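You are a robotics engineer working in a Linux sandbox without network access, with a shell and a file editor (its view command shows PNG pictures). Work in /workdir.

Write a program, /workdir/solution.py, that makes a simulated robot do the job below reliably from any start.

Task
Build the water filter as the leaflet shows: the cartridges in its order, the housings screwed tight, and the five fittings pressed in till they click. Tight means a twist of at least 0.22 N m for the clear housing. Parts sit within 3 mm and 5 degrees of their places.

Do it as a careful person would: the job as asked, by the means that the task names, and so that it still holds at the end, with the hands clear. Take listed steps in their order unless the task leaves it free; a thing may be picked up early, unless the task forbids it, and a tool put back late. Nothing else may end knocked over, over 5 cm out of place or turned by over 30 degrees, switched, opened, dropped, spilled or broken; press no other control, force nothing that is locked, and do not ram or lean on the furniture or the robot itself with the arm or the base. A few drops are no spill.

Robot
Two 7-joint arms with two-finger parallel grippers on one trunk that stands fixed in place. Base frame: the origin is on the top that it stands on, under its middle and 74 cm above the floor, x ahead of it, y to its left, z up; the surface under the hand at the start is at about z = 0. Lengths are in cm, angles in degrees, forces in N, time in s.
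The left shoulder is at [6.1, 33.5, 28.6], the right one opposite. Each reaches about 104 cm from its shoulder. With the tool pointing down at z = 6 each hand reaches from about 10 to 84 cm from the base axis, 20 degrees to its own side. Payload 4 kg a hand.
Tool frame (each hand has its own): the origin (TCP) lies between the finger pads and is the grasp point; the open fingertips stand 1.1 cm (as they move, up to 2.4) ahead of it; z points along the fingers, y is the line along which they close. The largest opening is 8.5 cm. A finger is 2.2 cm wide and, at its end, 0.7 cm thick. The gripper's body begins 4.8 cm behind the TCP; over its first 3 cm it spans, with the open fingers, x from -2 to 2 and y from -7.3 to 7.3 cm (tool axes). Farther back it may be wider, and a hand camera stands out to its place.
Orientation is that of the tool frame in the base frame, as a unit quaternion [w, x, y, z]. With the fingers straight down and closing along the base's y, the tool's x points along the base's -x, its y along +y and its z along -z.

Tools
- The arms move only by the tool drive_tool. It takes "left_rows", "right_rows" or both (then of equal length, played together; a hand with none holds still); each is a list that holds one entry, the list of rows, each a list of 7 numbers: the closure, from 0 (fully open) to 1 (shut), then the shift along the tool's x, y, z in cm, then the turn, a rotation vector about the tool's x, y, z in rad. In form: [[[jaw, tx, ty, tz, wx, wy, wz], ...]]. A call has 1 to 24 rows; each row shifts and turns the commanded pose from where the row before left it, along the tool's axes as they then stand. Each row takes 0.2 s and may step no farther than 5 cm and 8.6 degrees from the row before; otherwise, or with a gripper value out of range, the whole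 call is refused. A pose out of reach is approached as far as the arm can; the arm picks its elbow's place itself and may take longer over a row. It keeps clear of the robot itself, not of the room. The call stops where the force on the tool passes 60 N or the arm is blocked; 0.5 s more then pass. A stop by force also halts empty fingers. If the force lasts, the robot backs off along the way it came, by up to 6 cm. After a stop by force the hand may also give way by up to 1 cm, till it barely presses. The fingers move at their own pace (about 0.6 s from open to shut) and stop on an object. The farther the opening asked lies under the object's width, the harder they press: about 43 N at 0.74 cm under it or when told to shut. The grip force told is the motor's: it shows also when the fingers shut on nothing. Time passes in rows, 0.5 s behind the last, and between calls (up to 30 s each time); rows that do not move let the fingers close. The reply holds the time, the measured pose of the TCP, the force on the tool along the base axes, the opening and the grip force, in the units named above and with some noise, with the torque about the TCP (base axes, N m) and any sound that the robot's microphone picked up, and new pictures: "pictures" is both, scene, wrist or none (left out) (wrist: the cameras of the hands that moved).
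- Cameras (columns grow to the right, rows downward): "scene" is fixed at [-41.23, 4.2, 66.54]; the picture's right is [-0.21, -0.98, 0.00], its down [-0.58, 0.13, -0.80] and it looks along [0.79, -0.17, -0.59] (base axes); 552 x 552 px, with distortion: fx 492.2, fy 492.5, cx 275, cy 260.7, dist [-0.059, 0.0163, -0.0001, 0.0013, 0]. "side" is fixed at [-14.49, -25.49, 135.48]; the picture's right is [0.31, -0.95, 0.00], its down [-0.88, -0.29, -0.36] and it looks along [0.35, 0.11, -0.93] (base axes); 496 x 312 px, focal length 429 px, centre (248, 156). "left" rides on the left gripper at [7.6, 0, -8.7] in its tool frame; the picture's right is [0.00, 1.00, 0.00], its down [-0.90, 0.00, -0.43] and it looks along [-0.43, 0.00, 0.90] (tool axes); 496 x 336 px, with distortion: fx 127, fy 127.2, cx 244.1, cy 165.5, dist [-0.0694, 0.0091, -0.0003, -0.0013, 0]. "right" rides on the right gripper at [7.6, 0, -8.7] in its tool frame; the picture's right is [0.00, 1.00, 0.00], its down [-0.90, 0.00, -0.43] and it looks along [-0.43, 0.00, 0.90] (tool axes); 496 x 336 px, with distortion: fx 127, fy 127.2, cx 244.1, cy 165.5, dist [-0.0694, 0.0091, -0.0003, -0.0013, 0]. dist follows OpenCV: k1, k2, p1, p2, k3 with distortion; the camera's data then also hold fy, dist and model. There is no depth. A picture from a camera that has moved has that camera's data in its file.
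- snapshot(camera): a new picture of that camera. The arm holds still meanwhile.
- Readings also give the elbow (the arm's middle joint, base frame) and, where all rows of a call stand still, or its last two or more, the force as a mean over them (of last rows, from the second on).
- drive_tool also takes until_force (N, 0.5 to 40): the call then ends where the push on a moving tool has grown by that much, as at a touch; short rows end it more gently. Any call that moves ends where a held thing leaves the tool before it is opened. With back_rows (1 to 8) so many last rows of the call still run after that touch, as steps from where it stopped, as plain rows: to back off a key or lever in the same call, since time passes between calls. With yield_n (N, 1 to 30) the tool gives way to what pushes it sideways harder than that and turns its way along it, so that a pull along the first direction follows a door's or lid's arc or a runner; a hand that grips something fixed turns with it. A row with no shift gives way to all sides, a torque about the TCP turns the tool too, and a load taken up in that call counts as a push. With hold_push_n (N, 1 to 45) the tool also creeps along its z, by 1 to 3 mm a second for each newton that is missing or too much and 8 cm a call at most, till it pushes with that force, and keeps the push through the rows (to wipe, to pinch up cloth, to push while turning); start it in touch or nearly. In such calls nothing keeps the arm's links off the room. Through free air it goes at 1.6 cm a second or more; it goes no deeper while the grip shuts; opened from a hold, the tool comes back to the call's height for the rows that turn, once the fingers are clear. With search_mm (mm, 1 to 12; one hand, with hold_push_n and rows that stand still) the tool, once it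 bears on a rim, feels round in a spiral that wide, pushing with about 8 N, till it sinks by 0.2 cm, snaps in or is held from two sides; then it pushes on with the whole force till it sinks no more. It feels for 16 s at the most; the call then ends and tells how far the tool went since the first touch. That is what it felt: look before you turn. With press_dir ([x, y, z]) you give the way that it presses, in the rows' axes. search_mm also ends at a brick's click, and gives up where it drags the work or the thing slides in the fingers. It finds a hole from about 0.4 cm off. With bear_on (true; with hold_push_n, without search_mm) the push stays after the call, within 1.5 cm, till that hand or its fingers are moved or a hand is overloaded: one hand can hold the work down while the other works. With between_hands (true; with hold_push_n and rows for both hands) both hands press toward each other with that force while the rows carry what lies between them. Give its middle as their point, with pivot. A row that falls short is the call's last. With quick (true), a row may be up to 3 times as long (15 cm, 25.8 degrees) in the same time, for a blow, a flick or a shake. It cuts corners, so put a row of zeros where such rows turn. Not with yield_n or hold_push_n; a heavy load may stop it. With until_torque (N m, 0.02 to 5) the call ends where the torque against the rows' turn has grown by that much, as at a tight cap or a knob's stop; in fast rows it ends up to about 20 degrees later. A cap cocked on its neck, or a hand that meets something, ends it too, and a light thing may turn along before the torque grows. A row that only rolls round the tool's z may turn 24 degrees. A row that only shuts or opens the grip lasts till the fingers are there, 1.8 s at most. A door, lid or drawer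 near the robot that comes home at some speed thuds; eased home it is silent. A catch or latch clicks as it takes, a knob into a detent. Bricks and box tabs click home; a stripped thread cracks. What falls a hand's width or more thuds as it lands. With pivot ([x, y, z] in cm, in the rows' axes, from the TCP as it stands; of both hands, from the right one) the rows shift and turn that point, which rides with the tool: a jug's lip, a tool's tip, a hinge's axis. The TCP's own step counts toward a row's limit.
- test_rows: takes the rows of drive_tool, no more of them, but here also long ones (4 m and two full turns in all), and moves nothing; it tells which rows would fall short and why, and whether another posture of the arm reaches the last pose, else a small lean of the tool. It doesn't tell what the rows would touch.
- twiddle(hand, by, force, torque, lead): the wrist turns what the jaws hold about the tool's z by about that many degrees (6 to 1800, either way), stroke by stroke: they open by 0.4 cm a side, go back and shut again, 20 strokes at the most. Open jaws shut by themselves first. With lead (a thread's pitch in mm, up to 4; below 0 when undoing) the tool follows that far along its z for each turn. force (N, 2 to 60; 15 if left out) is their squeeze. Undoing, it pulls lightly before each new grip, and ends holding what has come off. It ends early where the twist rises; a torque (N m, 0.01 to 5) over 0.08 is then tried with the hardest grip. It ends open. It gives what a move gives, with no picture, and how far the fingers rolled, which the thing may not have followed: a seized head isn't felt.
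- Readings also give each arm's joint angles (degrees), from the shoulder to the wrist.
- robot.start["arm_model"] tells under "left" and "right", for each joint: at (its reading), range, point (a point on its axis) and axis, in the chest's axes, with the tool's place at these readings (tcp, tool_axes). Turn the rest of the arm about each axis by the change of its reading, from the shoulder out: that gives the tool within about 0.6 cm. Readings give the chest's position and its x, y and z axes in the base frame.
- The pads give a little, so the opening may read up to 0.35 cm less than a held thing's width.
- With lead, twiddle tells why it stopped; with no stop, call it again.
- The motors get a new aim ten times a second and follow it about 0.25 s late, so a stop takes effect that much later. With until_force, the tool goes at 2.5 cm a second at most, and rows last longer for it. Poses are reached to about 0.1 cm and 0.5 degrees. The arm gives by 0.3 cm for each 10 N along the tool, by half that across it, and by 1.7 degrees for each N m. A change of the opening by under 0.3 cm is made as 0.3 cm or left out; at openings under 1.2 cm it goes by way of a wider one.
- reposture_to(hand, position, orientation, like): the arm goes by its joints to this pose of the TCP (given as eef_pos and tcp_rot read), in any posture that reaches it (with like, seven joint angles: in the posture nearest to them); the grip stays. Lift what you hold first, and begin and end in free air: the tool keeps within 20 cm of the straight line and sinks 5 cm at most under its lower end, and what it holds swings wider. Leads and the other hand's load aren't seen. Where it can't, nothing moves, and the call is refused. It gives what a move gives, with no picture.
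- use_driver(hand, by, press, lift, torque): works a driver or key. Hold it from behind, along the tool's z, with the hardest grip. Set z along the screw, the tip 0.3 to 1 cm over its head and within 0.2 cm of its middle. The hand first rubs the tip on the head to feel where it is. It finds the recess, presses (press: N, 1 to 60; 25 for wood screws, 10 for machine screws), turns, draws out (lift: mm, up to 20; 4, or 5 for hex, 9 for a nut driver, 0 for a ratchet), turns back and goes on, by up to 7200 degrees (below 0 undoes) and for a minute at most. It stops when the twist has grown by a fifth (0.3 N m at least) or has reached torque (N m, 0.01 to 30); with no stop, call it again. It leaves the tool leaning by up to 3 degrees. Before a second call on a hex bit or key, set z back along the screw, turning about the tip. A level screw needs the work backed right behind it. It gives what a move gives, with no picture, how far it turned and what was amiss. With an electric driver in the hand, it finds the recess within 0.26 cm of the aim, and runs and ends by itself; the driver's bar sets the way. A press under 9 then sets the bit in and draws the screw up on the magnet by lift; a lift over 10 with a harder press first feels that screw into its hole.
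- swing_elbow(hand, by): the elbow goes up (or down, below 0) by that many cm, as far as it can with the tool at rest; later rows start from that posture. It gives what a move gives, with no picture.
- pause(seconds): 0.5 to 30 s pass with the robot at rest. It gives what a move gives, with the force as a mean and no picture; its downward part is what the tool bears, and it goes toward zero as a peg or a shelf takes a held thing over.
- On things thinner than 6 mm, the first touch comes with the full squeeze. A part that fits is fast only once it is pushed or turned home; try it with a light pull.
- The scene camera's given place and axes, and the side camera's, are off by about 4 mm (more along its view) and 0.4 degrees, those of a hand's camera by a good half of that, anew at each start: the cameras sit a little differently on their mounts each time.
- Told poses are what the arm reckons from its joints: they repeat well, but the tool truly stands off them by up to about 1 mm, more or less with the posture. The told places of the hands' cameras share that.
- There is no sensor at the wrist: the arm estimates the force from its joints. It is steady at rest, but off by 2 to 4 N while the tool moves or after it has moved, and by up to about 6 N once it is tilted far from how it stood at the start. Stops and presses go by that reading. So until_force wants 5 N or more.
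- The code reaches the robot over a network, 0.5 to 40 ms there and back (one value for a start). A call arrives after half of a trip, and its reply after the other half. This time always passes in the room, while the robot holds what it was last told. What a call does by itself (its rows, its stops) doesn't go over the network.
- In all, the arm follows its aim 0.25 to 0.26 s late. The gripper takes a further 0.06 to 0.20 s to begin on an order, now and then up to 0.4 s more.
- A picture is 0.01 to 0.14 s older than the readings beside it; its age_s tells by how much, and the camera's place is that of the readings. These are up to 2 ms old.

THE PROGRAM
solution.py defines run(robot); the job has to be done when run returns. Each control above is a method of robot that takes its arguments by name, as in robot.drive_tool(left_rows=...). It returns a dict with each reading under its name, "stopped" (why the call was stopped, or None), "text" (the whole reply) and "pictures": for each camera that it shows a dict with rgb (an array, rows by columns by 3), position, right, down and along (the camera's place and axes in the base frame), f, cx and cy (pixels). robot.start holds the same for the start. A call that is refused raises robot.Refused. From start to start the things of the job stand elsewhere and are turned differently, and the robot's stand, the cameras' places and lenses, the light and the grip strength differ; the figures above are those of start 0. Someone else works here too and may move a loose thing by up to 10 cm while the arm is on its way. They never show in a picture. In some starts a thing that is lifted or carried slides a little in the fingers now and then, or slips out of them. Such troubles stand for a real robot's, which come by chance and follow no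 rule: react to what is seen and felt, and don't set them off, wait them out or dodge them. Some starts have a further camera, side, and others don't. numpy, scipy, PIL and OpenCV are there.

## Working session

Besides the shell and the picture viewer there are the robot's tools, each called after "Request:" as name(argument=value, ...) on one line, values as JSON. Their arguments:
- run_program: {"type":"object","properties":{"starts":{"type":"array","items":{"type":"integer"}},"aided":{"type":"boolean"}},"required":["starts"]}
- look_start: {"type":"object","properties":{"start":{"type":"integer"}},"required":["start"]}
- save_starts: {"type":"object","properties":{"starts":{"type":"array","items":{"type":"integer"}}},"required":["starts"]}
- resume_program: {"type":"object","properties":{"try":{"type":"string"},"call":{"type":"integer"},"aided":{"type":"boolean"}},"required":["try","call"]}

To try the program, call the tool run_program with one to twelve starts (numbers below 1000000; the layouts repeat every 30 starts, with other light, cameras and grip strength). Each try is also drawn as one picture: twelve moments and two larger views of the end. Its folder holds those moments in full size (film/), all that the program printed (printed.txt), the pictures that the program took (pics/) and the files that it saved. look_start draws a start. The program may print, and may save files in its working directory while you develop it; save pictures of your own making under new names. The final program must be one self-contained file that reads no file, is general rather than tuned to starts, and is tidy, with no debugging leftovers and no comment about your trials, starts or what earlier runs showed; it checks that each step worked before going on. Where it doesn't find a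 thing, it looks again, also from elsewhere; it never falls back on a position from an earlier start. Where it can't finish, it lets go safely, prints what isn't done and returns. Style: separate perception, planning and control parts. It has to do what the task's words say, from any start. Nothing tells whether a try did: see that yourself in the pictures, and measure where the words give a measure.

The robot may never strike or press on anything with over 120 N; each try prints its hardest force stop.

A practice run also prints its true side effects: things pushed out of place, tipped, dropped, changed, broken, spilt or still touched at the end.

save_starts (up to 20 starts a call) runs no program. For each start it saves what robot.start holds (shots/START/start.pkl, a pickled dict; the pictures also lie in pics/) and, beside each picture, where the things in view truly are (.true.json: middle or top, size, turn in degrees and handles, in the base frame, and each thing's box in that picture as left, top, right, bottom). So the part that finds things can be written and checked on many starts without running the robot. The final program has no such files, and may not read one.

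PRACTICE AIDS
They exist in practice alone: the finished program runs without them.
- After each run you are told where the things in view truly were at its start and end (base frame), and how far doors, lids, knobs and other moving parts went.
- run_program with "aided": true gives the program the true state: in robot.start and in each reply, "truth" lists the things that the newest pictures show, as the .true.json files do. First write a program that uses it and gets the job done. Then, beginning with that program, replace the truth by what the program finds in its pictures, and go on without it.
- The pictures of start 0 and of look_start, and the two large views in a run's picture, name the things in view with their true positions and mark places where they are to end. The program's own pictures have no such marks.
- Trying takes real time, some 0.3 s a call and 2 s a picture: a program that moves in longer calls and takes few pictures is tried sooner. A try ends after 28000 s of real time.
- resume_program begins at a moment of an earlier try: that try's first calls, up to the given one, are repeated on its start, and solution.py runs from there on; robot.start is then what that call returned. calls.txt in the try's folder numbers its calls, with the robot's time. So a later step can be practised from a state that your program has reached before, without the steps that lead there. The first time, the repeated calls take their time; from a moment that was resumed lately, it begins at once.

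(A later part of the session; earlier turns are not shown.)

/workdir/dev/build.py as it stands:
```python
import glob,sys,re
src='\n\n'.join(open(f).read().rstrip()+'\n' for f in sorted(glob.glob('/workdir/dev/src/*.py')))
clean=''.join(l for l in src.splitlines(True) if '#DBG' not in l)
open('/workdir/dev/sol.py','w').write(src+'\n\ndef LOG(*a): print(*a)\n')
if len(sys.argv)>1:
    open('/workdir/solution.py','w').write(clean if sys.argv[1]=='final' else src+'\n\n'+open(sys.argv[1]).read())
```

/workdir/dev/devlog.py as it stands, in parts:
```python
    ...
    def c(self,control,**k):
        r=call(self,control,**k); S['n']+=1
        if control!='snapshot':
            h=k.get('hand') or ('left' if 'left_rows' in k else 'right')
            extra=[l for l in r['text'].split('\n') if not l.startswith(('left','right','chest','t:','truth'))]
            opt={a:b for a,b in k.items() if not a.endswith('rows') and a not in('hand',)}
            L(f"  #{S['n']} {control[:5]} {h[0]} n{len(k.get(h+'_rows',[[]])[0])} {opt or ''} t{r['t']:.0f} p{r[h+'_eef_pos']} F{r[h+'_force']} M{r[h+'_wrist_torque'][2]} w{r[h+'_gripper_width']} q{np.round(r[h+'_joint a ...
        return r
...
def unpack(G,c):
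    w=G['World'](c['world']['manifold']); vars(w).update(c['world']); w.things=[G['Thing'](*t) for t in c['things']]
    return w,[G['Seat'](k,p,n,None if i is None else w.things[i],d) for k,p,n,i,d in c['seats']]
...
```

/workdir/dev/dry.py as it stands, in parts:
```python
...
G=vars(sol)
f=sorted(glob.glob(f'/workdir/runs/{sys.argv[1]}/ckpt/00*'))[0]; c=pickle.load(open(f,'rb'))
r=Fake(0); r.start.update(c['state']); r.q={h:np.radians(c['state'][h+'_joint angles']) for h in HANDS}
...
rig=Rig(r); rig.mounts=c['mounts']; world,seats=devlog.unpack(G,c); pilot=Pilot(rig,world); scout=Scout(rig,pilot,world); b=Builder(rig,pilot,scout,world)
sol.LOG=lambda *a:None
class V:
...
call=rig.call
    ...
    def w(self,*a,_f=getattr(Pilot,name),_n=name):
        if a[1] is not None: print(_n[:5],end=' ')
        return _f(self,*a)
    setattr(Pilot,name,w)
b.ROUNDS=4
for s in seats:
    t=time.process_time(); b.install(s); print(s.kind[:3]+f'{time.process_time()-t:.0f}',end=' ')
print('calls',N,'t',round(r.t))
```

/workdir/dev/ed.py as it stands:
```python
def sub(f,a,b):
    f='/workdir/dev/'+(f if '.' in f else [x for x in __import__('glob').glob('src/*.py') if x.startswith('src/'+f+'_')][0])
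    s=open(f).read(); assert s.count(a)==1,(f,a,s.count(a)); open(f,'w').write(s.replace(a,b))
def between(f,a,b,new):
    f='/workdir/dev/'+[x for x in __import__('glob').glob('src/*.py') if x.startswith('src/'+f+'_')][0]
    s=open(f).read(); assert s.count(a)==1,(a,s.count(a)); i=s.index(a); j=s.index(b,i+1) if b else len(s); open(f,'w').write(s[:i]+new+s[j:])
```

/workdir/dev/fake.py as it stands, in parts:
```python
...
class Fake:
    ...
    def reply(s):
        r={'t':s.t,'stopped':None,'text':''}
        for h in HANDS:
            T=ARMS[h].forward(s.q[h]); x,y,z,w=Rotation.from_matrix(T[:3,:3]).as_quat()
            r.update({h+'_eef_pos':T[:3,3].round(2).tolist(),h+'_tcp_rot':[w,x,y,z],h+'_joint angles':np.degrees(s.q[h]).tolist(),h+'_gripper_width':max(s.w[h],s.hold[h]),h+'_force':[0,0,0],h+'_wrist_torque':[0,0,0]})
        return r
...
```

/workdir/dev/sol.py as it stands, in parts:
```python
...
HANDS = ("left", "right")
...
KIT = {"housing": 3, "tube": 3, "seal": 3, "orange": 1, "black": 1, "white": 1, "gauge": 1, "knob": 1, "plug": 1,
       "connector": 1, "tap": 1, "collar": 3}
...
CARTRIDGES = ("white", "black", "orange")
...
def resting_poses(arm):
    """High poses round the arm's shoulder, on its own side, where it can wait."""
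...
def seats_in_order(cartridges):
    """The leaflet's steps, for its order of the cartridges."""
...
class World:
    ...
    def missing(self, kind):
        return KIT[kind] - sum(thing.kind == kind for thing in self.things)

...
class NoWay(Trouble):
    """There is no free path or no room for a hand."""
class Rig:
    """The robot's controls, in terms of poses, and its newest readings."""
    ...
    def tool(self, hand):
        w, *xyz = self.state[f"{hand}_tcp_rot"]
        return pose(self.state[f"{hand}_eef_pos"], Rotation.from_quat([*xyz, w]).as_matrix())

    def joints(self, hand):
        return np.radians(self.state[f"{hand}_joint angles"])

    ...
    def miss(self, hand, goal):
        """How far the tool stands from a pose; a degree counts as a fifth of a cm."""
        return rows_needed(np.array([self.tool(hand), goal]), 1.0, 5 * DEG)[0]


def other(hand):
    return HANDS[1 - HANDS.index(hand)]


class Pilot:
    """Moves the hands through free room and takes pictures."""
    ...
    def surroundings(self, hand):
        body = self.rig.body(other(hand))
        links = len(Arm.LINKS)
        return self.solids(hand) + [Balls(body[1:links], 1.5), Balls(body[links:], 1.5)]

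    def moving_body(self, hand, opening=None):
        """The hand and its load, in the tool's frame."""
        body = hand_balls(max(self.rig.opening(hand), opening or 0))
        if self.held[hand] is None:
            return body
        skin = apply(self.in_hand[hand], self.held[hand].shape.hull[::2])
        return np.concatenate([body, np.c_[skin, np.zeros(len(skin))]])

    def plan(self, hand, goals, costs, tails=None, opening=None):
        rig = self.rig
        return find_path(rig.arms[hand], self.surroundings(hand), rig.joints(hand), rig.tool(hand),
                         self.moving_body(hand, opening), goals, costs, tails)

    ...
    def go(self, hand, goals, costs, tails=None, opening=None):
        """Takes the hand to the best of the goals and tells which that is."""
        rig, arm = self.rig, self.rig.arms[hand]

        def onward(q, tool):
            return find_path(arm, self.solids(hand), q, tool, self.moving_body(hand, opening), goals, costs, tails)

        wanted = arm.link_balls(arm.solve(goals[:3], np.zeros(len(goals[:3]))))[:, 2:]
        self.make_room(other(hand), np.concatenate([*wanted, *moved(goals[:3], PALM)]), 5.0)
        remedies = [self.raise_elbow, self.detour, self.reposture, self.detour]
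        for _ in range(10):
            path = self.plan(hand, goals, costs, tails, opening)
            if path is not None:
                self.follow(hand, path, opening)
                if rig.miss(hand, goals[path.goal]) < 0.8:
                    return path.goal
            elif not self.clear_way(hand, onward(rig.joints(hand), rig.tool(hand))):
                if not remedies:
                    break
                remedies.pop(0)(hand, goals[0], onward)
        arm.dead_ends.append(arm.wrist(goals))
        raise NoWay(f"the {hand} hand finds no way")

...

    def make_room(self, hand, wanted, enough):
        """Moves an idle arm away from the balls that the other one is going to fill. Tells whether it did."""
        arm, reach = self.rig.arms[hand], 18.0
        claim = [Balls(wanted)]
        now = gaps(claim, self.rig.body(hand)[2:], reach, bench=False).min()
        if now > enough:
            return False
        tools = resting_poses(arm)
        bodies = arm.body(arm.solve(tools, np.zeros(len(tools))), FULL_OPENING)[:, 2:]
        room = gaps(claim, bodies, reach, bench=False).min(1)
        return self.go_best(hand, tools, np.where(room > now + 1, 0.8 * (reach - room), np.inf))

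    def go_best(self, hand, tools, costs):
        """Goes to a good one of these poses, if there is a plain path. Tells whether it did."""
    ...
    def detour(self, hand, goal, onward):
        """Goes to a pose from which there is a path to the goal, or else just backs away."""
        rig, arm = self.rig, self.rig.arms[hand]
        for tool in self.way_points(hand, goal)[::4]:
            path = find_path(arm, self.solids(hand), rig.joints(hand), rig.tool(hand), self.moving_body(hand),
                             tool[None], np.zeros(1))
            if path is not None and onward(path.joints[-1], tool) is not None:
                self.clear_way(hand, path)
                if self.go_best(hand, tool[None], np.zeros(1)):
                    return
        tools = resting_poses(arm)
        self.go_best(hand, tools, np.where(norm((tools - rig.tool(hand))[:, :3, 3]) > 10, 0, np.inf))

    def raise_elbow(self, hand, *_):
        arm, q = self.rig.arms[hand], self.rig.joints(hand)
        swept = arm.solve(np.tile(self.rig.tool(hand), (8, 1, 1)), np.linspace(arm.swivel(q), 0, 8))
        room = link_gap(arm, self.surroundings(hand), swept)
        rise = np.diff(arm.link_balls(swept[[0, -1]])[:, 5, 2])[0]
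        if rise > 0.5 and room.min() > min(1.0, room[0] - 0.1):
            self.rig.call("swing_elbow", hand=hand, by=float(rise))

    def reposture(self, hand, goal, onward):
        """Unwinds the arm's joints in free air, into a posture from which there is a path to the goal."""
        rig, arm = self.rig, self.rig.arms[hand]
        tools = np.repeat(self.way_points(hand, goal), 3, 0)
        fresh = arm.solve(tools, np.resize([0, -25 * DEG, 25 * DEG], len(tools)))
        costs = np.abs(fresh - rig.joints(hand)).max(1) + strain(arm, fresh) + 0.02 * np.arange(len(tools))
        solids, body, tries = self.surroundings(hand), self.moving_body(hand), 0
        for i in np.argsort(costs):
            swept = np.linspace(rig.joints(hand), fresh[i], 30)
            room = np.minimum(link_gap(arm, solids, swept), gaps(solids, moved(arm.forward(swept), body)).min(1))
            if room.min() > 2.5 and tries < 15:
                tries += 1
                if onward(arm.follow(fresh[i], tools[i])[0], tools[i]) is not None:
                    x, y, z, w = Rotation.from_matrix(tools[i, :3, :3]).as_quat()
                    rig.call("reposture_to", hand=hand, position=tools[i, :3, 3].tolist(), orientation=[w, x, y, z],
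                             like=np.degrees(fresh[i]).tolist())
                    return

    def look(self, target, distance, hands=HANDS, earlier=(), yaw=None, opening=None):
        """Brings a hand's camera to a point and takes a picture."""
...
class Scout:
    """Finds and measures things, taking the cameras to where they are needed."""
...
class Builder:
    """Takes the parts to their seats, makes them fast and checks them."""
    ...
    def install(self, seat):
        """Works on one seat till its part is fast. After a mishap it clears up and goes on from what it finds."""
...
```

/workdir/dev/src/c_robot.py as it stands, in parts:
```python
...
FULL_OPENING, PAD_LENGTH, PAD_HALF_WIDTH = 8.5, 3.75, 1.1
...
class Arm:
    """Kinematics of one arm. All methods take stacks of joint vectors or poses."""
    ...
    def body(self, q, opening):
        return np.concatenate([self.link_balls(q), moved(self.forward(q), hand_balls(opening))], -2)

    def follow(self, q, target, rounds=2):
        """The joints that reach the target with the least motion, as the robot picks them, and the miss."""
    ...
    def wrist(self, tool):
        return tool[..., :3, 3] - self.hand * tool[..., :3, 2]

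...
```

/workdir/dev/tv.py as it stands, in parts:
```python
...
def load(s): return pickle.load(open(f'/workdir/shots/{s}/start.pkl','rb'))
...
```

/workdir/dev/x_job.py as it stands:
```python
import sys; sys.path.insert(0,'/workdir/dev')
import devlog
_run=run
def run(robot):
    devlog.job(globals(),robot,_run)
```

```bash
cd /workdir/dev; python3 - <<'E'
from ed import *
between('h','        remedies = [self.raise_elbow','    def make_room(self','''        remedies = [self.clear_way, self.raise_elbow, self.clear_way, self.detour, self.clear_way, self.reposture,
                    self.detour, self.clear_way]
        for _ in range(len(remedies) + 3):
            path = self.plan(hand, goals, costs, tails, opening)
            if path is not None:
                self.follow(hand, path, opening)
                if rig.miss(hand, goals[path.goal]) < 0.8:
                    return path.goal
            else:
                while remedies and not remedies.pop(0)(hand, goals[0], onward):
                    pass
        arm.dead_ends.append(arm.wrist(goals))
        raise NoWay(f"the {hand} hand finds no way")

    def clear_way(self, hand, goal, onward):
        """Moves the other arm away from the path that this one would take if it were alone."""
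        path = onward(self.rig.joints(hand), self.rig.tool(hand))
        if path is None:
            return False
        swept = self.rig.arms[hand].body(path.joints[::2], FULL_OPENING)
        return self.make_room(other(hand), np.concatenate(swept[:, np.r_[2:len(Arm.LINKS), -18:0]]), 6.0)

''')
sub('h','''        for _ in range(len(remedies) + 3):
            path = self.plan(hand, goals, costs, tails, opening)
            if path is not None:
                self.follow(hand, path, opening)
                if rig.miss(hand, goals[path.goal]) < 0.8:
                    return path.goal
            else:
                while remedies and not remedies.pop(0)(hand, goals[0], onward):
                    pass
''','''        untried = iter(remedies)
        for _ in range(len(remedies) + 2):
            path = self.plan(hand, goals, costs, tails, opening)
            if path is not None:
                self.follow(hand, path, opening)
                if rig.miss(hand, goals[path.goal]) < 0.8:
                    return path.goal
            elif not any(remedy(hand, goals[0], onward) for remedy in untried):
                break
''')
sub('h','''                self.clear_way(hand, path)
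                if self.go_best(hand, tool[None], np.zeros(1)):
                    return
        tools = resting_poses(arm)
        self.go_best(''','''                self.clear_way(hand, tool, lambda *_: path)
                if self.go_best(hand, tool[None], np.zeros(1)):
                    return True
        tools = resting_poses(arm)
        return self.go_best(''')
sub('h','''        if rise > 0.5 and room.min() > min(1.0, room[0] - 0.1):
            self.rig.call("swing_elbow", hand=hand, by=float(rise))
''','''        worthwhile = rise > 1.0 and room.min() > min(1.0, room[0] - 0.1)
        if worthwhile:
            self.rig.call("swing_elbow", hand=hand, by=float(rise))
        return worthwhile
''')
sub('h','''                             like=np.degrees(fresh[i]).tolist())
                    return
''','''                             like=np.degrees(fresh[i]).tolist())
                    return True
        return False
''')
s=open('dry.py').read()
a=s.index("f=sorted("); b=s.index("sol.LOG=")
s=s[:a]+'''if sys.argv[1].isdigit() and len(sys.argv[1])<3:
    r=Fake(int(sys.argv[1])); rig=Rig(r); world=pickle.load(open(f'worlds/{sys.argv[1]}.pkl','rb')); world.surveyed=True; seats=[s for s in seats_in_order(CARTRIDGES)]
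    for k in KIT:
        for _ in range(world.missing(k)): seats.remove([s for s in seats if s.kind==k][-1])
else:
    f=sorted(glob.glob(f'/workdir/runs/{sys.argv[1]}/ckpt/00*'))[0]; c=pickle.load(open(f,'rb'))
    r=Fake(0); r.start.update(c['state']); r.q={h:np.radians(c['state'][h+'_joint angles']) for h in HANDS}
    rig=Rig(r); world,seats=devlog.unpack(G,c)
ARMS.update(rig.arms); r.twiddle=lambda **k:{**r.reply(),'stopped':'twist'}
pilot=Pilot(rig,world); scout=Scout(rig,pilot,world); b=Builder(rig,pilot,scout,world)
'''+s[b:]
s=s.replace("""        if a[1] is not None: print(_n[:5],end=' ')
        return _f(self,*a)""","""        x=_f(self,*a)
        if x: print(_n[:3].upper(),end=' ')
        return x""")
s=s.replace("b.ROUNDS=4\n","""b.ROUNDS=5; go=Pilot.go
def go2(self,hand,goals,costs,tails=None,opening=None):
    try: return go(self,hand,goals,costs,tails,opening)
    except NoWay:
        if len(sys.argv)>2:
            print('\\nNOWAY',hand,sys._getframe(1).f_code.co_name,'other',np.degrees(rig.joints(other(hand))).round(),rig.tool(other(hand))[:3,3].round())
            __import__('whyno').why(hand,goals,costs,tails,self.surroundings(hand),self.moving_body(hand,opening),rig.joints(hand),rig.tool(hand),rig.arms[hand])
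        raise
Pilot.go=go2
""")
s=s.replace("t=time.process_time(); b.install(s); print(s.kind[:3]+f'{time.process_time()-t:.0f}',end=' ')","""t=time.process_time()
    try: b.install(s)
    except Trouble as e: print('FAILED',e); break
    if time.process_time()-t>6: print(s.kind[:3]+f'{time.process_time()-t:.0f}',end=' ')""")
open('dry.py','w').write(s)
E
python3 build.py x_job.py; (for s in 0 2 4 6 8 10; do echo "== $s $(python3 dry.py $s v 2>&1 | tail -22 | cut -c1-330)"; done > /tmp/d1 ) & (for s in 1 3 5 7 9 11; do echo "== $s $(python3 dry.py $s v 2>&1 | tail -22 | cut -c1-330)"; done > /tmp/d2); wait; cat /tmp/d1 /tmp/d2 | cut -c1-250
```

```text
== 0 tub7 tub6 CLE CLE ora12 DET DET 
NOWAY right carry other [ 64.  46.   7.  60.  -5.  74. -59.] [ 35. -20.  19.]
 from q [-32.  29.  71. 101. -29.  72.  31.] [ 12.95 -72.93  24.  ] to [-22.21   2.05  10.71] q [150.  52.   0.  81.  34.  80.  35.]
  [('hand Balls[22, 4, 47]', 60), ('hand Balls[37, -20, 27]', 40), ('hand Balls[6, 33, 15]', 12), ('hand Block[59, 22, 7]', 5), ('hand Balls[-2, 0, 5]', 2)]
the housing of socket 1: there is no place to put it down
hou33 RAI plu7 tap10 calls [555, 144] t 815
== 2 CLE RAI DET REP DET plu10 tap10 calls [599, 147] t 862
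== 4 DET REP plu8 tap14 calls [568, 149] t 832
== 6 whi6 RAI DET DET 
NOWAY right carry other [ 16.  17. -10. 100.   3.  64.  -2.] [42. 17. 24.]
 from q [-18.  15.   9. 118.  -3.  48.   5.] [ 36.82 -47.88  17.  ] to [-22.17   1.8   10.75] q [ 159.   57.    0.   88.   47.   82. -150.]
  [('hand Balls[44, 16, 32]', 21), ('hand Balls[26, 25, 54]', 6), ('hand Balls[-9, 0, 49]', 5), ('link Balls[-9, 0, 49] 3', 2), ('hand Drums[39, -20, 11]', 1)]
the housing of socket 1: there is no place to put it down
hou20 con7 tap14 calls [570, 150] t 819
== 8 DET DET REP plu10 tap10 RAI DET calls [569, 147] t 834
== 10 DET DET 
NOWAY right come_before other [ 28.  34.   4. 103. -23.  59.  80.] [36.  7. 12.]
 from q [ 25.  16.  32. 118. -11.  48.  14.] [ 39.99 -33.54  17.  ] to [  1.92 -43.64   7.99] q [-137.   40.    0.  132.  -11.   53.   88.]
  [('hand Block[28, -130, 99]', 19), ('link Block[28, -130, 99] 1', 1)]
the housing of socket 3: the right hand finds no way
DET DET 
NOWAY right come_before other [ 28.  34.   4. 103. -23.  59.  80.] [36.  7. 12.]
 from q [ 26.  16.  33. 119. -12.  48.  14.] [ 39.99 -33.53  17.  ] to [  1.92 -43.64   7.99] q [-137.   40.    0.  132.  -11.   53.   88.]
  [('hand Block[28, -130, 99]', 19), ('link Block[28, -130, 99] 1', 1)]
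the housing of socket 3: the right hand finds no way
DET DET 
NOWAY right come_before other [ 28.  34.   4. 103. -23.  59.  80.] [36.  7. 12.]
 from q [ 26.  16.  34. 119. -12.  49.  15.] [ 39.99 -33.54  17.  ] to [  1.92 -43.64   7.99] q [-137.   40.    0.  132.  -11.   53.   88.]
  [('hand Block[28, -130, 99]', 19), ('link Block[28, -130, 99] 1', 1)]
the housing of socket 3: the right hand finds no way
DET DET 
NOWAY right come_before other [ 28.  34.   4. 103. -23.  59.  80.] [36.  7. 12.]
 from q [ 27.  16.  35. 119. -12.  49.  15.] [ 39.99 -33.53  17.  ] to [  1.92 -43.64   7.99] q [-137.   40.    0.  132.  -11.   53.   88.]
  [('hand Block[28, -130, 99]', 19), ('link Block[28, -130, 99] 1', 1)]
the housing of socket 3: the right hand finds no way
FAILED the housing of socket 3 could not be put in
calls [342, 92] t 485
== 1 DET DET 
NOWAY right carry other [ 59.  43.  -1.  65.   1.  72. -31.] [ 35. -18.  19.]
 from q [-23.  28.   4.  87.  -2.  66.   2.] [ 49.5 -53.8  22. ] to [ 34.65 -54.88  10.1 ] q [-80.  73.   0.  98. -52.  96. 173.]
  [('link Block[119, 73, 99] 0', 82)]
DET DET 
NOWAY right carry other [ 59.  43.  -1.  65.   1.  72. -31.] [ 35. -18.  19.]
 from q [-23.  28.   4.  87.  -2.  66.   2.] [ 49.5 -53.8  22. ] to [-6.31 17.63 10.1 ] q [ 139.   74.    0.   89.   78.   94. -163.]
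  [('hand Block[62, 15, 7]', 6), ('hand Balls[23, 5, 48]', 5), ('hand Block[119, 73, 99]', 2), ('hand Balls[37, -19, 27]', 1)]
DET DET 
NOWAY right carry other [ 59.  43.  -1.  65.   1.  72. -31.] [ 35. -18.  19.]
 from q [-23.  28.   4.  87.  -2.  66.   2.] [ 49.5 -53.8  22. ] to [ 2.38 16.22 10.1 ] q [ 128.   77.    0.   77.   66.  101. -156.]
  [('hand Block[62, 15, 7]', 10), ('hand Balls[23, 5, 48]', 9)]
DET DET 
NOWAY right carry other [ 59.  43.  -1.  65.   1.  72. -31.] [ 35. -18.  19.]
 from q [-23.  28.   4.  87.  -2.  66.   2.] [ 49.5 -53.8  22. ] to [ 46.84 -66.21  10.1 ] q [ -58.   80.    0.  135. -141.  118. -159.]
  [('link Block[119, 73, 99] 0', 49), ('hand Block[126, -107, 99]', 17), ('hand Drums[53, -54, 3]', 2)]
DET DET 
NOWAY right carry other [ 59.  43.  -1.  65.   1.  72. -31.] [ 35. -18.  19.]
 from q [-21.  20.   8.  71.  -3.  88.   3.] [ 47.69 -52.96  36.  ] to [-22.37   1.55  10.74] q [ 159.   57.    0.   87.   47.   83. -150.]
  [('hand Balls[23, 5, 48]', 44), ('hand Balls[6, 33, 15]', 5), ('hand Balls[37, -19, 27]', 1)]
the housing of socket 1: there is no place to put it down
hou93 DET plu8 tap15 calls [580, 150] t 831
== 3 CLE FAILED the housing of socket 1 could not be put in
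calls [335, 90] t 457
== 5 DET RAI tap10 RAI DET REP kno8 calls [573, 147] t 848
== 7 CLE RAI CLE CLE DET CLE REP CLE DET CLE 
NOWAY left come_before other [ 29.  18.  39. 101. -13.  65. 105.] [ 46. -34.  24.]
 from q [ 35.  26. -59. 116.  28.  53. 120.] [12.89 -0.58 17.  ] to [ 16.46 -18.22  17.61] q [ 79.  36.   0.  81.  -0.  63. 149.]
  [('link Balls[28, -30, 53] 3', 132), ('hand Balls[28, -30, 53]', 63)]
the housing of socket 1: the left hand finds no way
CLE RAI CLE DET CLE REP DET CLE 
NOWAY left come_before other [ 29.  18.  40. 101. -13.  65. 105.] [ 46. -34.  24.]
 from q [ 78.  19.   0.  92.  -0.  69. 150.] [14.68 -9.4  26.  ] to [ 16.46 -18.22  17.61] q [ 79.  36.   0.  81.  -0.  63. 149.]
  [('hand Balls[28, -30, 53]', 136), ('link Balls[28, -30, 53] 3', 76), ('link Balls[-9, 0, 49] 3', 15)]
the housing of socket 1: the left hand finds no way
CLE CLE DET CLE REP DET CLE 
NOWAY left come_before other [ 29.  19.  40. 101. -13.  65. 105.] [ 46. -34.  24.]
 from q [ 78.  19.   0.  92.  -0.  69. 150.] [14.68 -9.4  26.  ] to [ 16.46 -18.22  17.61] q [ 79.  36.   0.  81.  -0.  63. 149.]
  [('hand Balls[28, -30, 53]', 136), ('link Balls[28, -30, 53] 3', 76), ('link Balls[-9, 0, 49] 3', 15)]
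the housing of socket 1: the left hand finds no way
CLE CLE DET CLE REP DET CLE 
NOWAY left come_before other [ 30.  19.  40. 101. -13.  65. 105.] [ 46. -34.  24.]
 from q [ 78.  19.   0.  92.  -0.  69. 150.] [14.68 -9.4  26.  ] to [ 16.46 -18.22  17.61] q [ 79.  36.   0.  81.  -0.  63. 149.]
  [('hand Balls[28, -30, 53]', 136), ('link Balls[28, -30, 53] 3', 76), ('link Balls[-9, 0, 49] 3', 15)]
the housing of socket 1: the left hand finds no way
FAILED the housing of socket 1 could not be put in
calls [337, 82] t 486
== 9 DET REP hou10 RAI DET REP plu9 DET tap15 calls [615, 150] t 847
== 11 RAI FAILED the housing of socket 2 could not be put in
calls [363, 96] t 521
```

Request:
run_program(starts=[0,1,2,3,4,6,8,9])

```text
start 0: the program ran to its end; ended at 868 s after 613 calls; force stops 3, the hardest at 63 N; side effects: none; picture: runs/024_start0/film.png
truly, at the start (base frame, cm): red seal middle [23.8, 14.5, 1.9], turned -37.0 degrees; core tube middle [10.1, 3.0, 5.6], turned -28.0 degrees; white cartridge middle [14.6, 24.6, 3.6], turned 178.0 degrees; grey collar middle [26.6, -25.9, 0.6], turned -165.0 degrees; red seal middle [31.0, 9.1, 1.9], turned -37.0 degrees; core tube middle [12.5, 7.6, 5.6], turned -28.0 degrees; black cartridge middle [3.8, -12.0, 3.6], turned -74.0 degrees; grey collar middle [36.0, -50.5, 0.6], turned 177.0 degrees; red seal middle [38.2, 3.8, 1.9], turned -37.0 degrees; core tube middle [15.0, 12.2, 5.6], turned -28.0 degrees; orange cartridge middle [24.1, 26.3, 3.6], turned 155.0 degrees; grey collar middle [41.9, -46.9, 0.6], turned 145.0 degrees; clear housing middle [55.1, -37.0, 2.9], turned -141.0 degrees; clear housing middle [30.1, -37.5, 2.9], turned -3.0 degrees; clear housing middle [65.2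, -41.7, 2.9], turned -169.0 degrees; pressure gauge middle [21.1, -19.4, 1.8], turned -1.0 degrees
truly, at the end (base frame, cm): red seal middle [32.5, -14.3, 4.1], turned 157.0 degrees; core tube middle [38.9, -20.2, 7.2], turned 34.0 degrees; white cartridge middle [26.5, -7.7, 6.4], turned 157.0 degrees; grey collar middle [38.9, -20.3, 10.6], turned -138.0 degrees; red seal middle [26.6, -7.7, 3.2], turned -54.0 degrees; core tube middle [26.5, -7.7, 7.2], turned -49.0 degrees; black cartridge middle [32.7, -14.1, 6.4], turned 37.0 degrees; grey collar middle [32.7, -14.0, 10.6], turned 156.0 degrees; red seal middle [39.0, -20.2, 3.1], turned -29.0 degrees; core tube middle [32.7, -14.0, 7.2], turned 69.0 degrees; orange cartridge middle [39.0, -20.2, 6.4], turned 86.0 degrees; grey collar middle [41.9, -46.9, 0.6], turned 145.0 degrees; clear housing middle [55.1, -37.0, 2.9], turned -141.0 degrees; clear housing middle [30.1, -37.5, 2.9], turned -3.0 degrees; clear housing middle [65.2, -41.7, 2.9], turned -169.0 degrees; pressure gauge middle [21.1, -19.4, 1.8], turned -1.0 degrees
[382] the collar of socket 1: it bears on the tube's end
[410] the collar of socket 1: it bears on the tube's end
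[438] the collar of socket 1: it bears on the tube's end
[465] the collar of socket 1: it bears on the tube's end
[473] GAVE UP the collar of socket 1 could not be put in
[523] the collar of socket 3: it bears on the tube's end
[550] the collar of socket 3: it bears on the tube's end
[579] the collar of socket 3: it doesn't go down onto its seat

start 1: the program ran to its end; ended at 606 s after 448 calls; force stops 0; side effects: none; picture: runs/024_start1/film.png
truly, at the start (base frame, cm): red seal middle [24.7, 17.2, 1.9], turned -45.0 degrees; core tube middle [10.2, -2.3, 5.6], turned -39.0 degrees; white cartridge middle [2.8, 14.8, 3.6], turned 43.0 degrees; grey collar middle [28.5, -30.9, 0.6], turned 159.0 degrees; red seal middle [31.1, 10.9, 1.9], turned -45.0 degrees; core tube middle [13.5, 1.7, 5.6], turned -39.0 degrees; black cartridge middle [11.5, 11.6, 3.6], turned -135.0 degrees; grey collar middle [41.7, -43.5, 0.6], turned 17.0 degrees; red seal middle [37.6, 4.5, 1.9], turned -45.0 degrees; core tube middle [16.8, 5.7, 5.6], turned -39.0 degrees; orange cartridge middle [18.1, -18.1, 3.6], turned -175.0 degrees; grey collar middle [64.7, -34.7, 0.6], turned -157.0 degrees; clear housing middle [49.3, -36.5, 2.9], turned -114.0 degrees; clear housing middle [68.7, -46.3, 2.9], turned -16.0 degrees; clear housing middle [53.3, -53.9, 2.9], turned -169.0 degrees; pressure gauge middle [57.7, -19.3, 1.8], turned 114.0 degrees
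truly, at the end (base frame, cm): red seal middle [39.0, -20.1, 3.1], turned -75.0 degrees; core tube middle [38.9, -20.1, 7.2], turned 50.0 degrees; white cartridge middle [26.5, -7.7, 6.4], turned 46.0 degrees; grey collar middle [38.9, -20.2, 10.6], turned -149.0 degrees; red seal middle [26.5, -7.7, 3.1], turned -28.0 degrees; core tube middle [32.8, -13.9, 7.2], turned 1.0 degrees; black cartridge middle [32.8, -13.8, 6.4], turned 179.0 degrees; grey collar middle [32.7, -13.8, 10.6], turned 56.0 degrees; red seal middle [32.7, -13.9, 3.1], turned -40.0 degrees; core tube middle [26.5, -7.7, 7.2], turned -36.0 degrees; orange cartridge middle [38.9, -20.2, 6.4], turned -136.0 degrees; grey collar middle [26.6, -7.7, 10.6], turned -167.0 degrees; clear housing middle [49.3, -36.5, 2.9], turned -114.0 degrees; clear housing middle [68.7, -46.3, 2.9], turned -16.0 degrees; clear housing middle [53.3, -53.9, 2.9], turned -169.0 degrees; pressure gauge middle [57.7, -19.3, 1.8], turned 114.0 degrees
[360] the collar of socket 1: it bears on the tube's end

start 2: the program ran to its end; ended at 857 s after 658 calls; force stops 0; side effects: none; picture: runs/024_start2/film.png
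truly, at the start (base frame, cm): red seal middle [36.3, 41.8, 1.9], turned -90.0 degrees; core tube middle [17.4, 47.4, 5.6], turned -98.0 degrees; white cartridge middle [9.5, 41.8, 3.6], turned 107.0 degrees; grey collar middle [14.9, -11.0, 0.6], turned 119.0 degrees; red seal middle [36.4, 32.8, 1.9], turned -90.0 degrees; core tube middle [22.5, 46.7, 5.6], turned -98.0 degrees; black cartridge middle [5.9, 19.9, 3.6], turned -108.0 degrees; grey collar middle [45.8, -5.6, 0.6], turned 17.0 degrees; red seal middle [36.5, 23.9, 1.9], turned -90.0 degrees; core tube middle [27.7, 46.0, 5.6], turned -98.0 degrees; orange cartridge middle [42.2, 49.7, 3.6], turned 72.0 degrees; grey collar middle [-0.7, 11.5, 0.6], turned 30.0 degrees; clear housing middle [4.2, -16.5, 2.9], turned -149.0 degrees; clear housing middle [44.3, -19.8, 2.9], turned -71.0 degrees; clear housing middle [17.1, -32.2, 2.9], turned 98.0 degrees; pressure gauge middle [45.2, 11.6, 1.8], turned -123.0 degrees
truly, at the end (base frame, cm): red seal middle [23.7, 8.5, 3.1], turned -95.0 degrees; core tube middle [23.8, 8.5, 7.2], turned 149.0 degrees; white cartridge middle [23.5, 26.1, 6.4], turned -11.0 degrees; grey collar middle [23.8, 8.6, 10.6], turned 139.0 degrees; red seal middle [23.6, 17.2, 3.1], turned -16.0 degrees; core tube middle [23.6, 17.3, 7.2], turned -161.0 degrees; black cartridge middle [23.6, 17.3, 6.4], turned -66.0 degrees; grey collar middle [48.0, 7.0, 0.6], turned 114.0 degrees; red seal middle [23.5, 26.1, 3.2], turned -63.0 degrees; core tube middle [23.5, 26.1, 7.2], turned -151.0 degrees; orange cartridge middle [23.8, 8.5, 6.4], turned 62.0 degrees; grey collar middle [23.4, 26.1, 10.6], turned 25.0 degrees; clear housing middle [4.2, -16.5, 2.9], turned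 -149.0 degrees; clear housing middle [44.3, -19.8, 2.9], turned -71.0 degrees; clear housing middle [17.1, -32.2, 2.9], turned 98.0 degrees; pressure gauge middle [45.2, 11.6, 1.8], turned -123.0 degrees
[290] the white cartridge of socket 1: it bears on the tube's end
[405] the collar of socket 1: it bears on the tube's end
[436] the collar of socket 1: it bears on the tube's end
[457] the collar of socket 1: the right arm was stopped on its way: stopped in row 7 (right hand): the held thing left the tool; the commanded pose is now the measured one
[515] the collar of socket 2: it bears on the tube's end
[542] the collar of socket 2: it bears on the tube's end
[569] the collar of socket 2: it bears on the tube's end
[596] the collar of socket 2: it bears on the tube's end
[604] GAVE UP the collar of socket 2 could not be put in
[624] the collar of socket 3: it bears on the tube's end

start 3: the program ran to its end; ended at 766 s after 588 calls; force stops 0; side effects: none; picture: runs/024_start3/film.png
truly, at the start (base frame, cm): red seal middle [41.0, 28.9, 1.9], turned -87.0 degrees; core tube middle [23.4, 27.3, 5.6], turned -93.0 degrees; white cartridge middle [16.5, 25.6, 3.6], turned -83.0 degrees; grey collar middle [33.4, -50.9, 0.6], turned 11.0 degrees; red seal middle [41.4, 19.9, 1.9], turned -87.0 degrees; core tube middle [28.6, 27.0, 5.6], turned -93.0 degrees; black cartridge middle [36.1, 43.8, 3.6], turned -148.0 degrees; grey collar middle [15.3, -12.8, 0.6], turned -171.0 degrees; red seal middle [41.8, 10.9, 1.9], turned -87.0 degrees; core tube middle [33.8, 26.8, 5.6], turned -93.0 degrees; orange cartridge middle [57.4, 32.9, 3.6], turned 106.0 degrees; grey collar middle [21.3, -37.1, 0.6], turned -139.0 degrees; clear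 housing middle [3.2, -19.8, 2.9], turned 7.0 degrees; clear housing middle [35.6, -38.2, 2.9], turned -86.0 degrees; clear housing middle [28.4, -26.2, 2.9], turned -179.0 degrees; pressure gauge middle [11.8, 2.3, 1.8], turned -138.0 degrees
truly, at the end (base frame, cm): red seal middle [28.3, -6.8, 3.1], turned -129.0 degrees; core tube middle [28.3, 2.1, 7.2], turned -99.0 degrees; white cartridge middle [28.4, 10.8, 6.4], turned -52.0 degrees; grey collar middle [28.3, 2.0, 10.6], turned 138.0 degrees; red seal middle [28.4, 2.0, 3.1], turned -69.0 degrees; core tube middle [28.3, 10.8, 7.2], turned -81.0 degrees; black cartridge middle [28.3, 2.1, 6.4], turned 147.0 degrees; grey collar middle [28.3, 10.8, 10.6], turned 171.0 degrees; red seal middle [28.3, 10.8, 3.1], turned -82.0 degrees; core tube middle [28.3, -6.8, 7.2], turned -1.0 degrees; orange cartridge middle [28.2, -6.8, 6.4], turned 53.0 degrees; grey collar middle [56.0, 35.6, 0.6], turned -78.0 degrees; clear housing middle [3.2, -19.8, 2.9], turned 7.0 degrees; clear housing middle [35.6, -38.2, 2.9], turned -86.0 degrees; clear housing middle [28.4, -26.2, 2.9], turned -179.0 degrees; pressure gauge middle [11.8, 2.3, 1.8], turned -138.0 degrees
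[301] the black cartridge of socket 2: it bears on the tube's end
[412] the collar of socket 2: it bears on the tube's end
[439] the collar of socket 2: it bears on the tube's end
[495] the collar of socket 3: it bears on the tube's end
[522] the collar of socket 3: it bears on the tube's end
[550] the collar of socket 3: it bears on the tube's end
[578] the collar of socket 3: it bears on the tube's end
[587] GAVE UP the collar of socket 3 could not be put in

start 4: the program ran to its end; ended at 996 s after 651 calls; force stops 0; side effects: none; picture: runs/024_start4/film.png
truly, at the start (base frame, cm): red seal middle [45.9, 38.8, 1.9], turned -89.0 degrees; core tube middle [16.2, 39.7, 5.6], turned -111.0 degrees; white cartridge middle [37.2, 49.6, 3.6], turned -56.0 degrees; grey collar middle [18.5, -14.8, 0.6], turned -60.0 degrees; red seal middle [46.1, 29.8, 1.9], turned -89.0 degrees; core tube middle [21.0, 37.8, 5.6], turned -111.0 degrees; black cartridge middle [15.7, 23.9, 3.6], turned -37.0 degrees; grey collar middle [10.8, 13.7, 0.6], turned -149.0 degrees; red seal middle [46.3, 20.8, 1.9], turned -89.0 degrees; core tube middle [25.9, 36.0, 5.6], turned -111.0 degrees; orange cartridge middle [10.5, 48.4, 3.6], turned -165.0 degrees; grey collar middle [16.4, 11.5, 0.6], turned 15.0 degrees; clear housing middle [7.5, -17.5, 2.9], turned -158.0 degrees; clear housing middle [29.9, -32.0, 2.9], turned 151.0 degrees; clear housing middle [28.3, -18.2, 2.9], turned -161.0 degrees; pressure gauge middle [9.8, -2.1, 1.8], turned 59.0 degrees
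truly, at the end (base frame, cm): red seal middle [28.3, 3.3, 3.1], turned -134.0 degrees; core tube middle [28.3, 3.2, 7.2], turned -81.0 degrees; white cartridge middle [28.3, 20.7, 6.4], turned -134.0 degrees; grey collar middle [28.3, 12.0, 10.6], turned -93.0 degrees; red seal middle [28.4, 12.0, 3.0], turned -105.0 degrees; core tube middle [28.3, 12.0, 7.2], turned 2.0 degrees; black cartridge middle [28.2, 12.0, 6.4], turned 29.0 degrees; grey collar middle [28.2, 3.2, 10.6], turned 169.0 degrees; red seal middle [28.4, 20.8, 3.1], turned -47.0 degrees; core tube middle [28.3, 20.8, 7.2], turned -69.0 degrees; orange cartridge middle [28.2, 3.2, 6.4], turned 93.0 degrees; grey collar middle [16.4, 11.5, 0.6], turned 15.0 degrees; clear housing middle [28.3, 3.2, 8.8], turned -179.0 degrees; clear housing middle [28.3, 12.0, 8.8], turned -28.0 degrees; clear housing middle [28.3, -18.2, 2.9], turned -161.0 degrees; pressure gauge middle [9.8, -2.1, 1.8], turned 59.0 degrees
[357] the collar of socket 1: it bears on the tube's end
[384] the collar of socket 1: it bears on the tube's end
[411] the collar of socket 1: it bears on the tube's end
[438] the collar of socket 1: it bears on the tube's end
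[446] GAVE UP the collar of socket 1 could not be put in
[651] Not done: the collar of socket 1, the housing of socket 1, the plug, the gauge, the connector, the tap, the knob.

start 6: the program ran to its end; ended at 511 s after 288 calls; force stops 0; side effects: none; picture: runs/024_start6/film.png
truly, at the start (base frame, cm): red seal middle [25.5, 14.4, 1.9], turned -51.0 degrees; core tube middle [12.0, -0.3, 5.6], turned -52.0 degrees; white cartridge middle [20.7, 22.4, 3.6], turned 103.0 degrees; grey collar middle [21.7, -26.3, 0.6], turned -166.0 degrees; red seal middle [31.1, 7.4, 1.9], turned -51.0 degrees; core tube middle [16.1, 2.9, 5.6], turned -52.0 degrees; black cartridge middle [15.4, 16.7, 3.6], turned 78.0 degrees; grey collar middle [19.5, -18.7, 0.6], turned -139.0 degrees; red seal middle [36.8, 0.3, 1.9], turned -51.0 degrees; core tube middle [20.1, 6.1, 5.6], turned -52.0 degrees; orange cartridge middle [6.0, 13.9, 3.6], turned -69.0 degrees; grey collar middle [59.6, -32.5, 0.6], turned -41.0 degrees; clear housing middle [33.6, -39.8, 2.9], turned 17.0 degrees; clear housing middle [71.7, -13.8, 2.9], turned -77.0 degrees; clear housing middle [48.1, -53.4, 2.9], turned -84.0 degrees; pressure gauge middle [49.8, -17.6, 1.3], turned 162.0 degrees
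truly, at the end (base frame, cm): red seal middle [25.5, 14.4, 1.9], turned -51.0 degrees; core tube middle [12.0, -0.3, 5.6], turned -52.0 degrees; white cartridge middle [20.7, 22.4, 3.6], turned 103.0 degrees; grey collar middle [21.7, -26.3, 0.6], turned -166.0 degrees; red seal middle [31.1, 7.4, 1.9], turned -51.0 degrees; core tube middle [16.1, 2.9, 5.6], turned -52.0 degrees; black cartridge middle [15.4, 16.7, 3.6], turned 78.0 degrees; grey collar middle [19.5, -18.7, 0.6], turned -139.0 degrees; red seal middle [36.8, 0.3, 1.9], turned -51.0 degrees; core tube middle [20.1, 6.1, 5.6], turned -52.0 degrees; orange cartridge middle [6.0, 13.9, 3.6], turned -69.0 degrees; grey collar middle [59.6, -32.5, 0.6], turned -41.0 degrees; clear housing middle [33.6, -39.8, 2.9], turned 17.0 degrees; clear housing middle [71.7, -13.8, 2.9], turned -77.0 degrees; clear housing middle [48.1, -53.4, 2.9], turned -84.0 degrees; pressure gauge middle [22.9, -1.4, 4.8], turned -46.0 degrees
[64] the plug: the part is no longer where it was
[67] the plug: no grip is free
[73] the plug: no grip is free
[76] the plug: no grip is free
[76] GAVE UP the plug could not be put in
[197] the tap: the right arm was stopped on its way: stopped in row 6 (right hand): the held thing left the tool; the commanded pose is now the measured one
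[227] the tap: the right hand finds no way
[238] the tap: the left hand finds no way
[246] GAVE UP the tap could not be put in
[288] Not done: the seal of socket 1, the seal of socket 2, the seal of socket 3, the tube of socket 1, the tube of socket 2, the tube of socket 3, the white cartridge of socket 1, the black cartridge of socket 2, the orange cartridge of socket 3, the collar of socket 1, the collar of socket 2, the collar of socket 3, the housing of socket 1, the housing of socket 2, the housing of socket 3, the plug, the tap.

start 8: the program ran to its end; ended at 473 s after 319 calls; force stops 0; side effects: none; picture: runs/024_start8/film.png
truly, at the start (base frame, cm): red seal middle [44.1, 8.1, 1.9], turned -86.0 degrees; core tube middle [20.8, 12.2, 5.6], turned -97.0 degrees; white cartridge middle [33.0, 20.1, 3.6], turned -167.0 degrees; grey collar middle [26.0, -56.5, 0.6], turned 167.0 degrees; red seal middle [44.7, -0.9, 1.9], turned -86.0 degrees; core tube middle [25.9, 11.6, 5.6], turned -97.0 degrees; black cartridge middle [7.4, -16.8, 3.6], turned 153.0 degrees; grey collar middle [28.4, -50.2, 0.6], turned -55.0 degrees; red seal middle [45.3, -9.9, 1.9], turned -86.0 degrees; core tube middle [31.1, 10.9, 5.6], turned -97.0 degrees; orange cartridge middle [12.4, -2.0, 3.6], turned 135.0 degrees; grey collar middle [14.2, -15.8, 0.6], turned 87.0 degrees; clear housing middle [21.4, -49.4, 5.5], turned -87.0 degrees; clear housing middle [55.1, -48.0, 2.9], turned 88.0 degrees; clear housing middle [46.2, -60.3, 2.9], turned -179.0 degrees; pressure gauge middle [14.7, -42.0, 1.8], turned -131.0 degrees
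truly, at the end (base frame, cm): red seal middle [44.1, 8.1, 1.9], turned -86.0 degrees; core tube middle [20.8, 12.2, 5.6], turned -97.0 degrees; white cartridge middle [33.0, 20.1, 3.6], turned -167.0 degrees; grey collar middle [26.0, -56.5, 0.6], turned 167.0 degrees; red seal middle [44.7, -0.9, 1.9], turned -86.0 degrees; core tube middle [25.9, 11.6, 5.6], turned -97.0 degrees; black cartridge middle [7.4, -16.8, 3.6], turned 153.0 degrees; grey collar middle [28.4, -50.2, 0.6], turned -55.0 degrees; red seal middle [45.3, -9.9, 1.9], turned -86.0 degrees; core tube middle [31.1, 10.9, 5.6], turned -97.0 degrees; orange cartridge middle [12.4, -2.0, 3.6], turned 135.0 degrees; grey collar middle [14.2, -15.8, 0.6], turned 87.0 degrees; clear housing middle [21.4, -49.4, 5.5], turned -87.0 degrees; clear housing middle [55.1, -48.0, 2.9], turned 88.0 degrees; clear housing middle [46.2, -60.3, 2.9], turned -179.0 degrees; pressure gauge middle [30.2, -2.2, 4.8], turned -92.0 degrees
[319] Not done: the seal of socket 1, the seal of socket 2, the seal of socket 3, the tube of socket 1, the tube of socket 2, the tube of socket 3, the white cartridge of socket 1, the black cartridge of socket 2, the orange cartridge of socket 3, the collar of socket 1, the collar of socket 2, the collar of socket 3, the housing of socket 1, the housing of socket 2, the housing of socket 3.

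start 9: the program ran to its end; ended at 1045 s after 664 calls; force stops 1, the hardest at 72 N; side effects: none; picture: runs/024_start9/film.png
truly, at the start (base frame, cm): red seal middle [47.4, 49.2, 1.9], turned -97.0 degrees; core tube middle [21.8, 48.4, 5.6], turned -95.0 degrees; white cartridge middle [43.2, 70.2, 3.6], turned 176.0 degrees; grey collar middle [20.2, -16.3, 0.6], turned -98.0 degrees; red seal middle [46.3, 40.3, 1.9], turned -97.0 degrees; core tube middle [27.0, 48.0, 5.6], turned -95.0 degrees; black cartridge middle [23.3, 57.5, 3.6], turned 160.0 degrees; grey collar middle [52.3, -9.6, 0.6], turned -121.0 degrees; red seal middle [45.3, 31.3, 1.9], turned -97.0 degrees; core tube middle [32.2, 47.5, 5.6], turned -95.0 degrees; orange cartridge middle [11.7, 59.1, 3.6], turned 78.0 degrees; grey collar middle [35.4, -0.7, 0.6], turned -122.0 degrees; clear housing middle [28.4, -26.6, 2.9], turned 34.0 degrees; clear housing middle [12.7, -4.0, 2.9], turned -99.0 degrees; clear housing middle [9.4, 12.2, 2.9], turned 125.0 degrees; pressure gauge middle [26.9, -5.6, 1.8], turned 59.0 degrees
truly, at the end (base frame, cm): red seal middle [46.6, 53.2, 1.9], turned -106.0 degrees; core tube middle [21.8, 48.4, 5.6], turned -95.0 degrees; white cartridge middle [43.2, 70.2, 3.6], turned 176.0 degrees; grey collar middle [20.2, -16.3, 0.6], turned -98.0 degrees; red seal middle [44.1, 44.5, 1.9], turned -106.0 degrees; core tube middle [27.0, 48.0, 5.6], turned -95.0 degrees; black cartridge middle [23.3, 57.5, 3.6], turned 160.0 degrees; grey collar middle [52.3, -9.6, 0.6], turned -121.0 degrees; red seal middle [41.0, 36.2, 1.9], turned -105.0 degrees; core tube middle [32.2, 47.5, 5.6], turned -95.0 degrees; orange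 cartridge middle [11.7, 59.1, 3.6], turned 78.0 degrees; grey collar middle [35.4, -0.7, 0.6], turned -122.0 degrees; clear housing middle [28.3, 30.9, 8.8], turned 39.0 degrees; clear housing middle [28.4, 22.1, 8.8], turned -93.0 degrees; clear housing middle [49.3, 30.1, 2.9], turned -51.0 degrees; pressure gauge middle [30.2, 37.9, 4.8], turned -88.0 degrees
[184] the housing of socket 2: it doesn't go down onto its seat
[371] the housing of socket 3: it is tight but not down
[378] the housing of socket 3: the grip missed
[385] the housing of socket 3: the grip missed
[385] GAVE UP the housing of socket 3 could not be put in
[396] the plug: the left arm was stopped on its way: stopped in row 1 (left hand): the force on the tool passed its limit at 72 N (the readings are from after the stop); the commanded pose is now the measured one
[544] the connector: the part is no longer where it was
[664] Not done: the seal of socket 1, the seal of socket 2, the seal of socket 3, the tube of socket 1, the tube of socket 2, the tube of socket 3, the white cartridge of socket 1, the black cartridge of socket 2, the orange cartridge of socket 3, the collar of socket 1, the collar of socket 2, the collar of socket 3, the housing of socket 3.
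```

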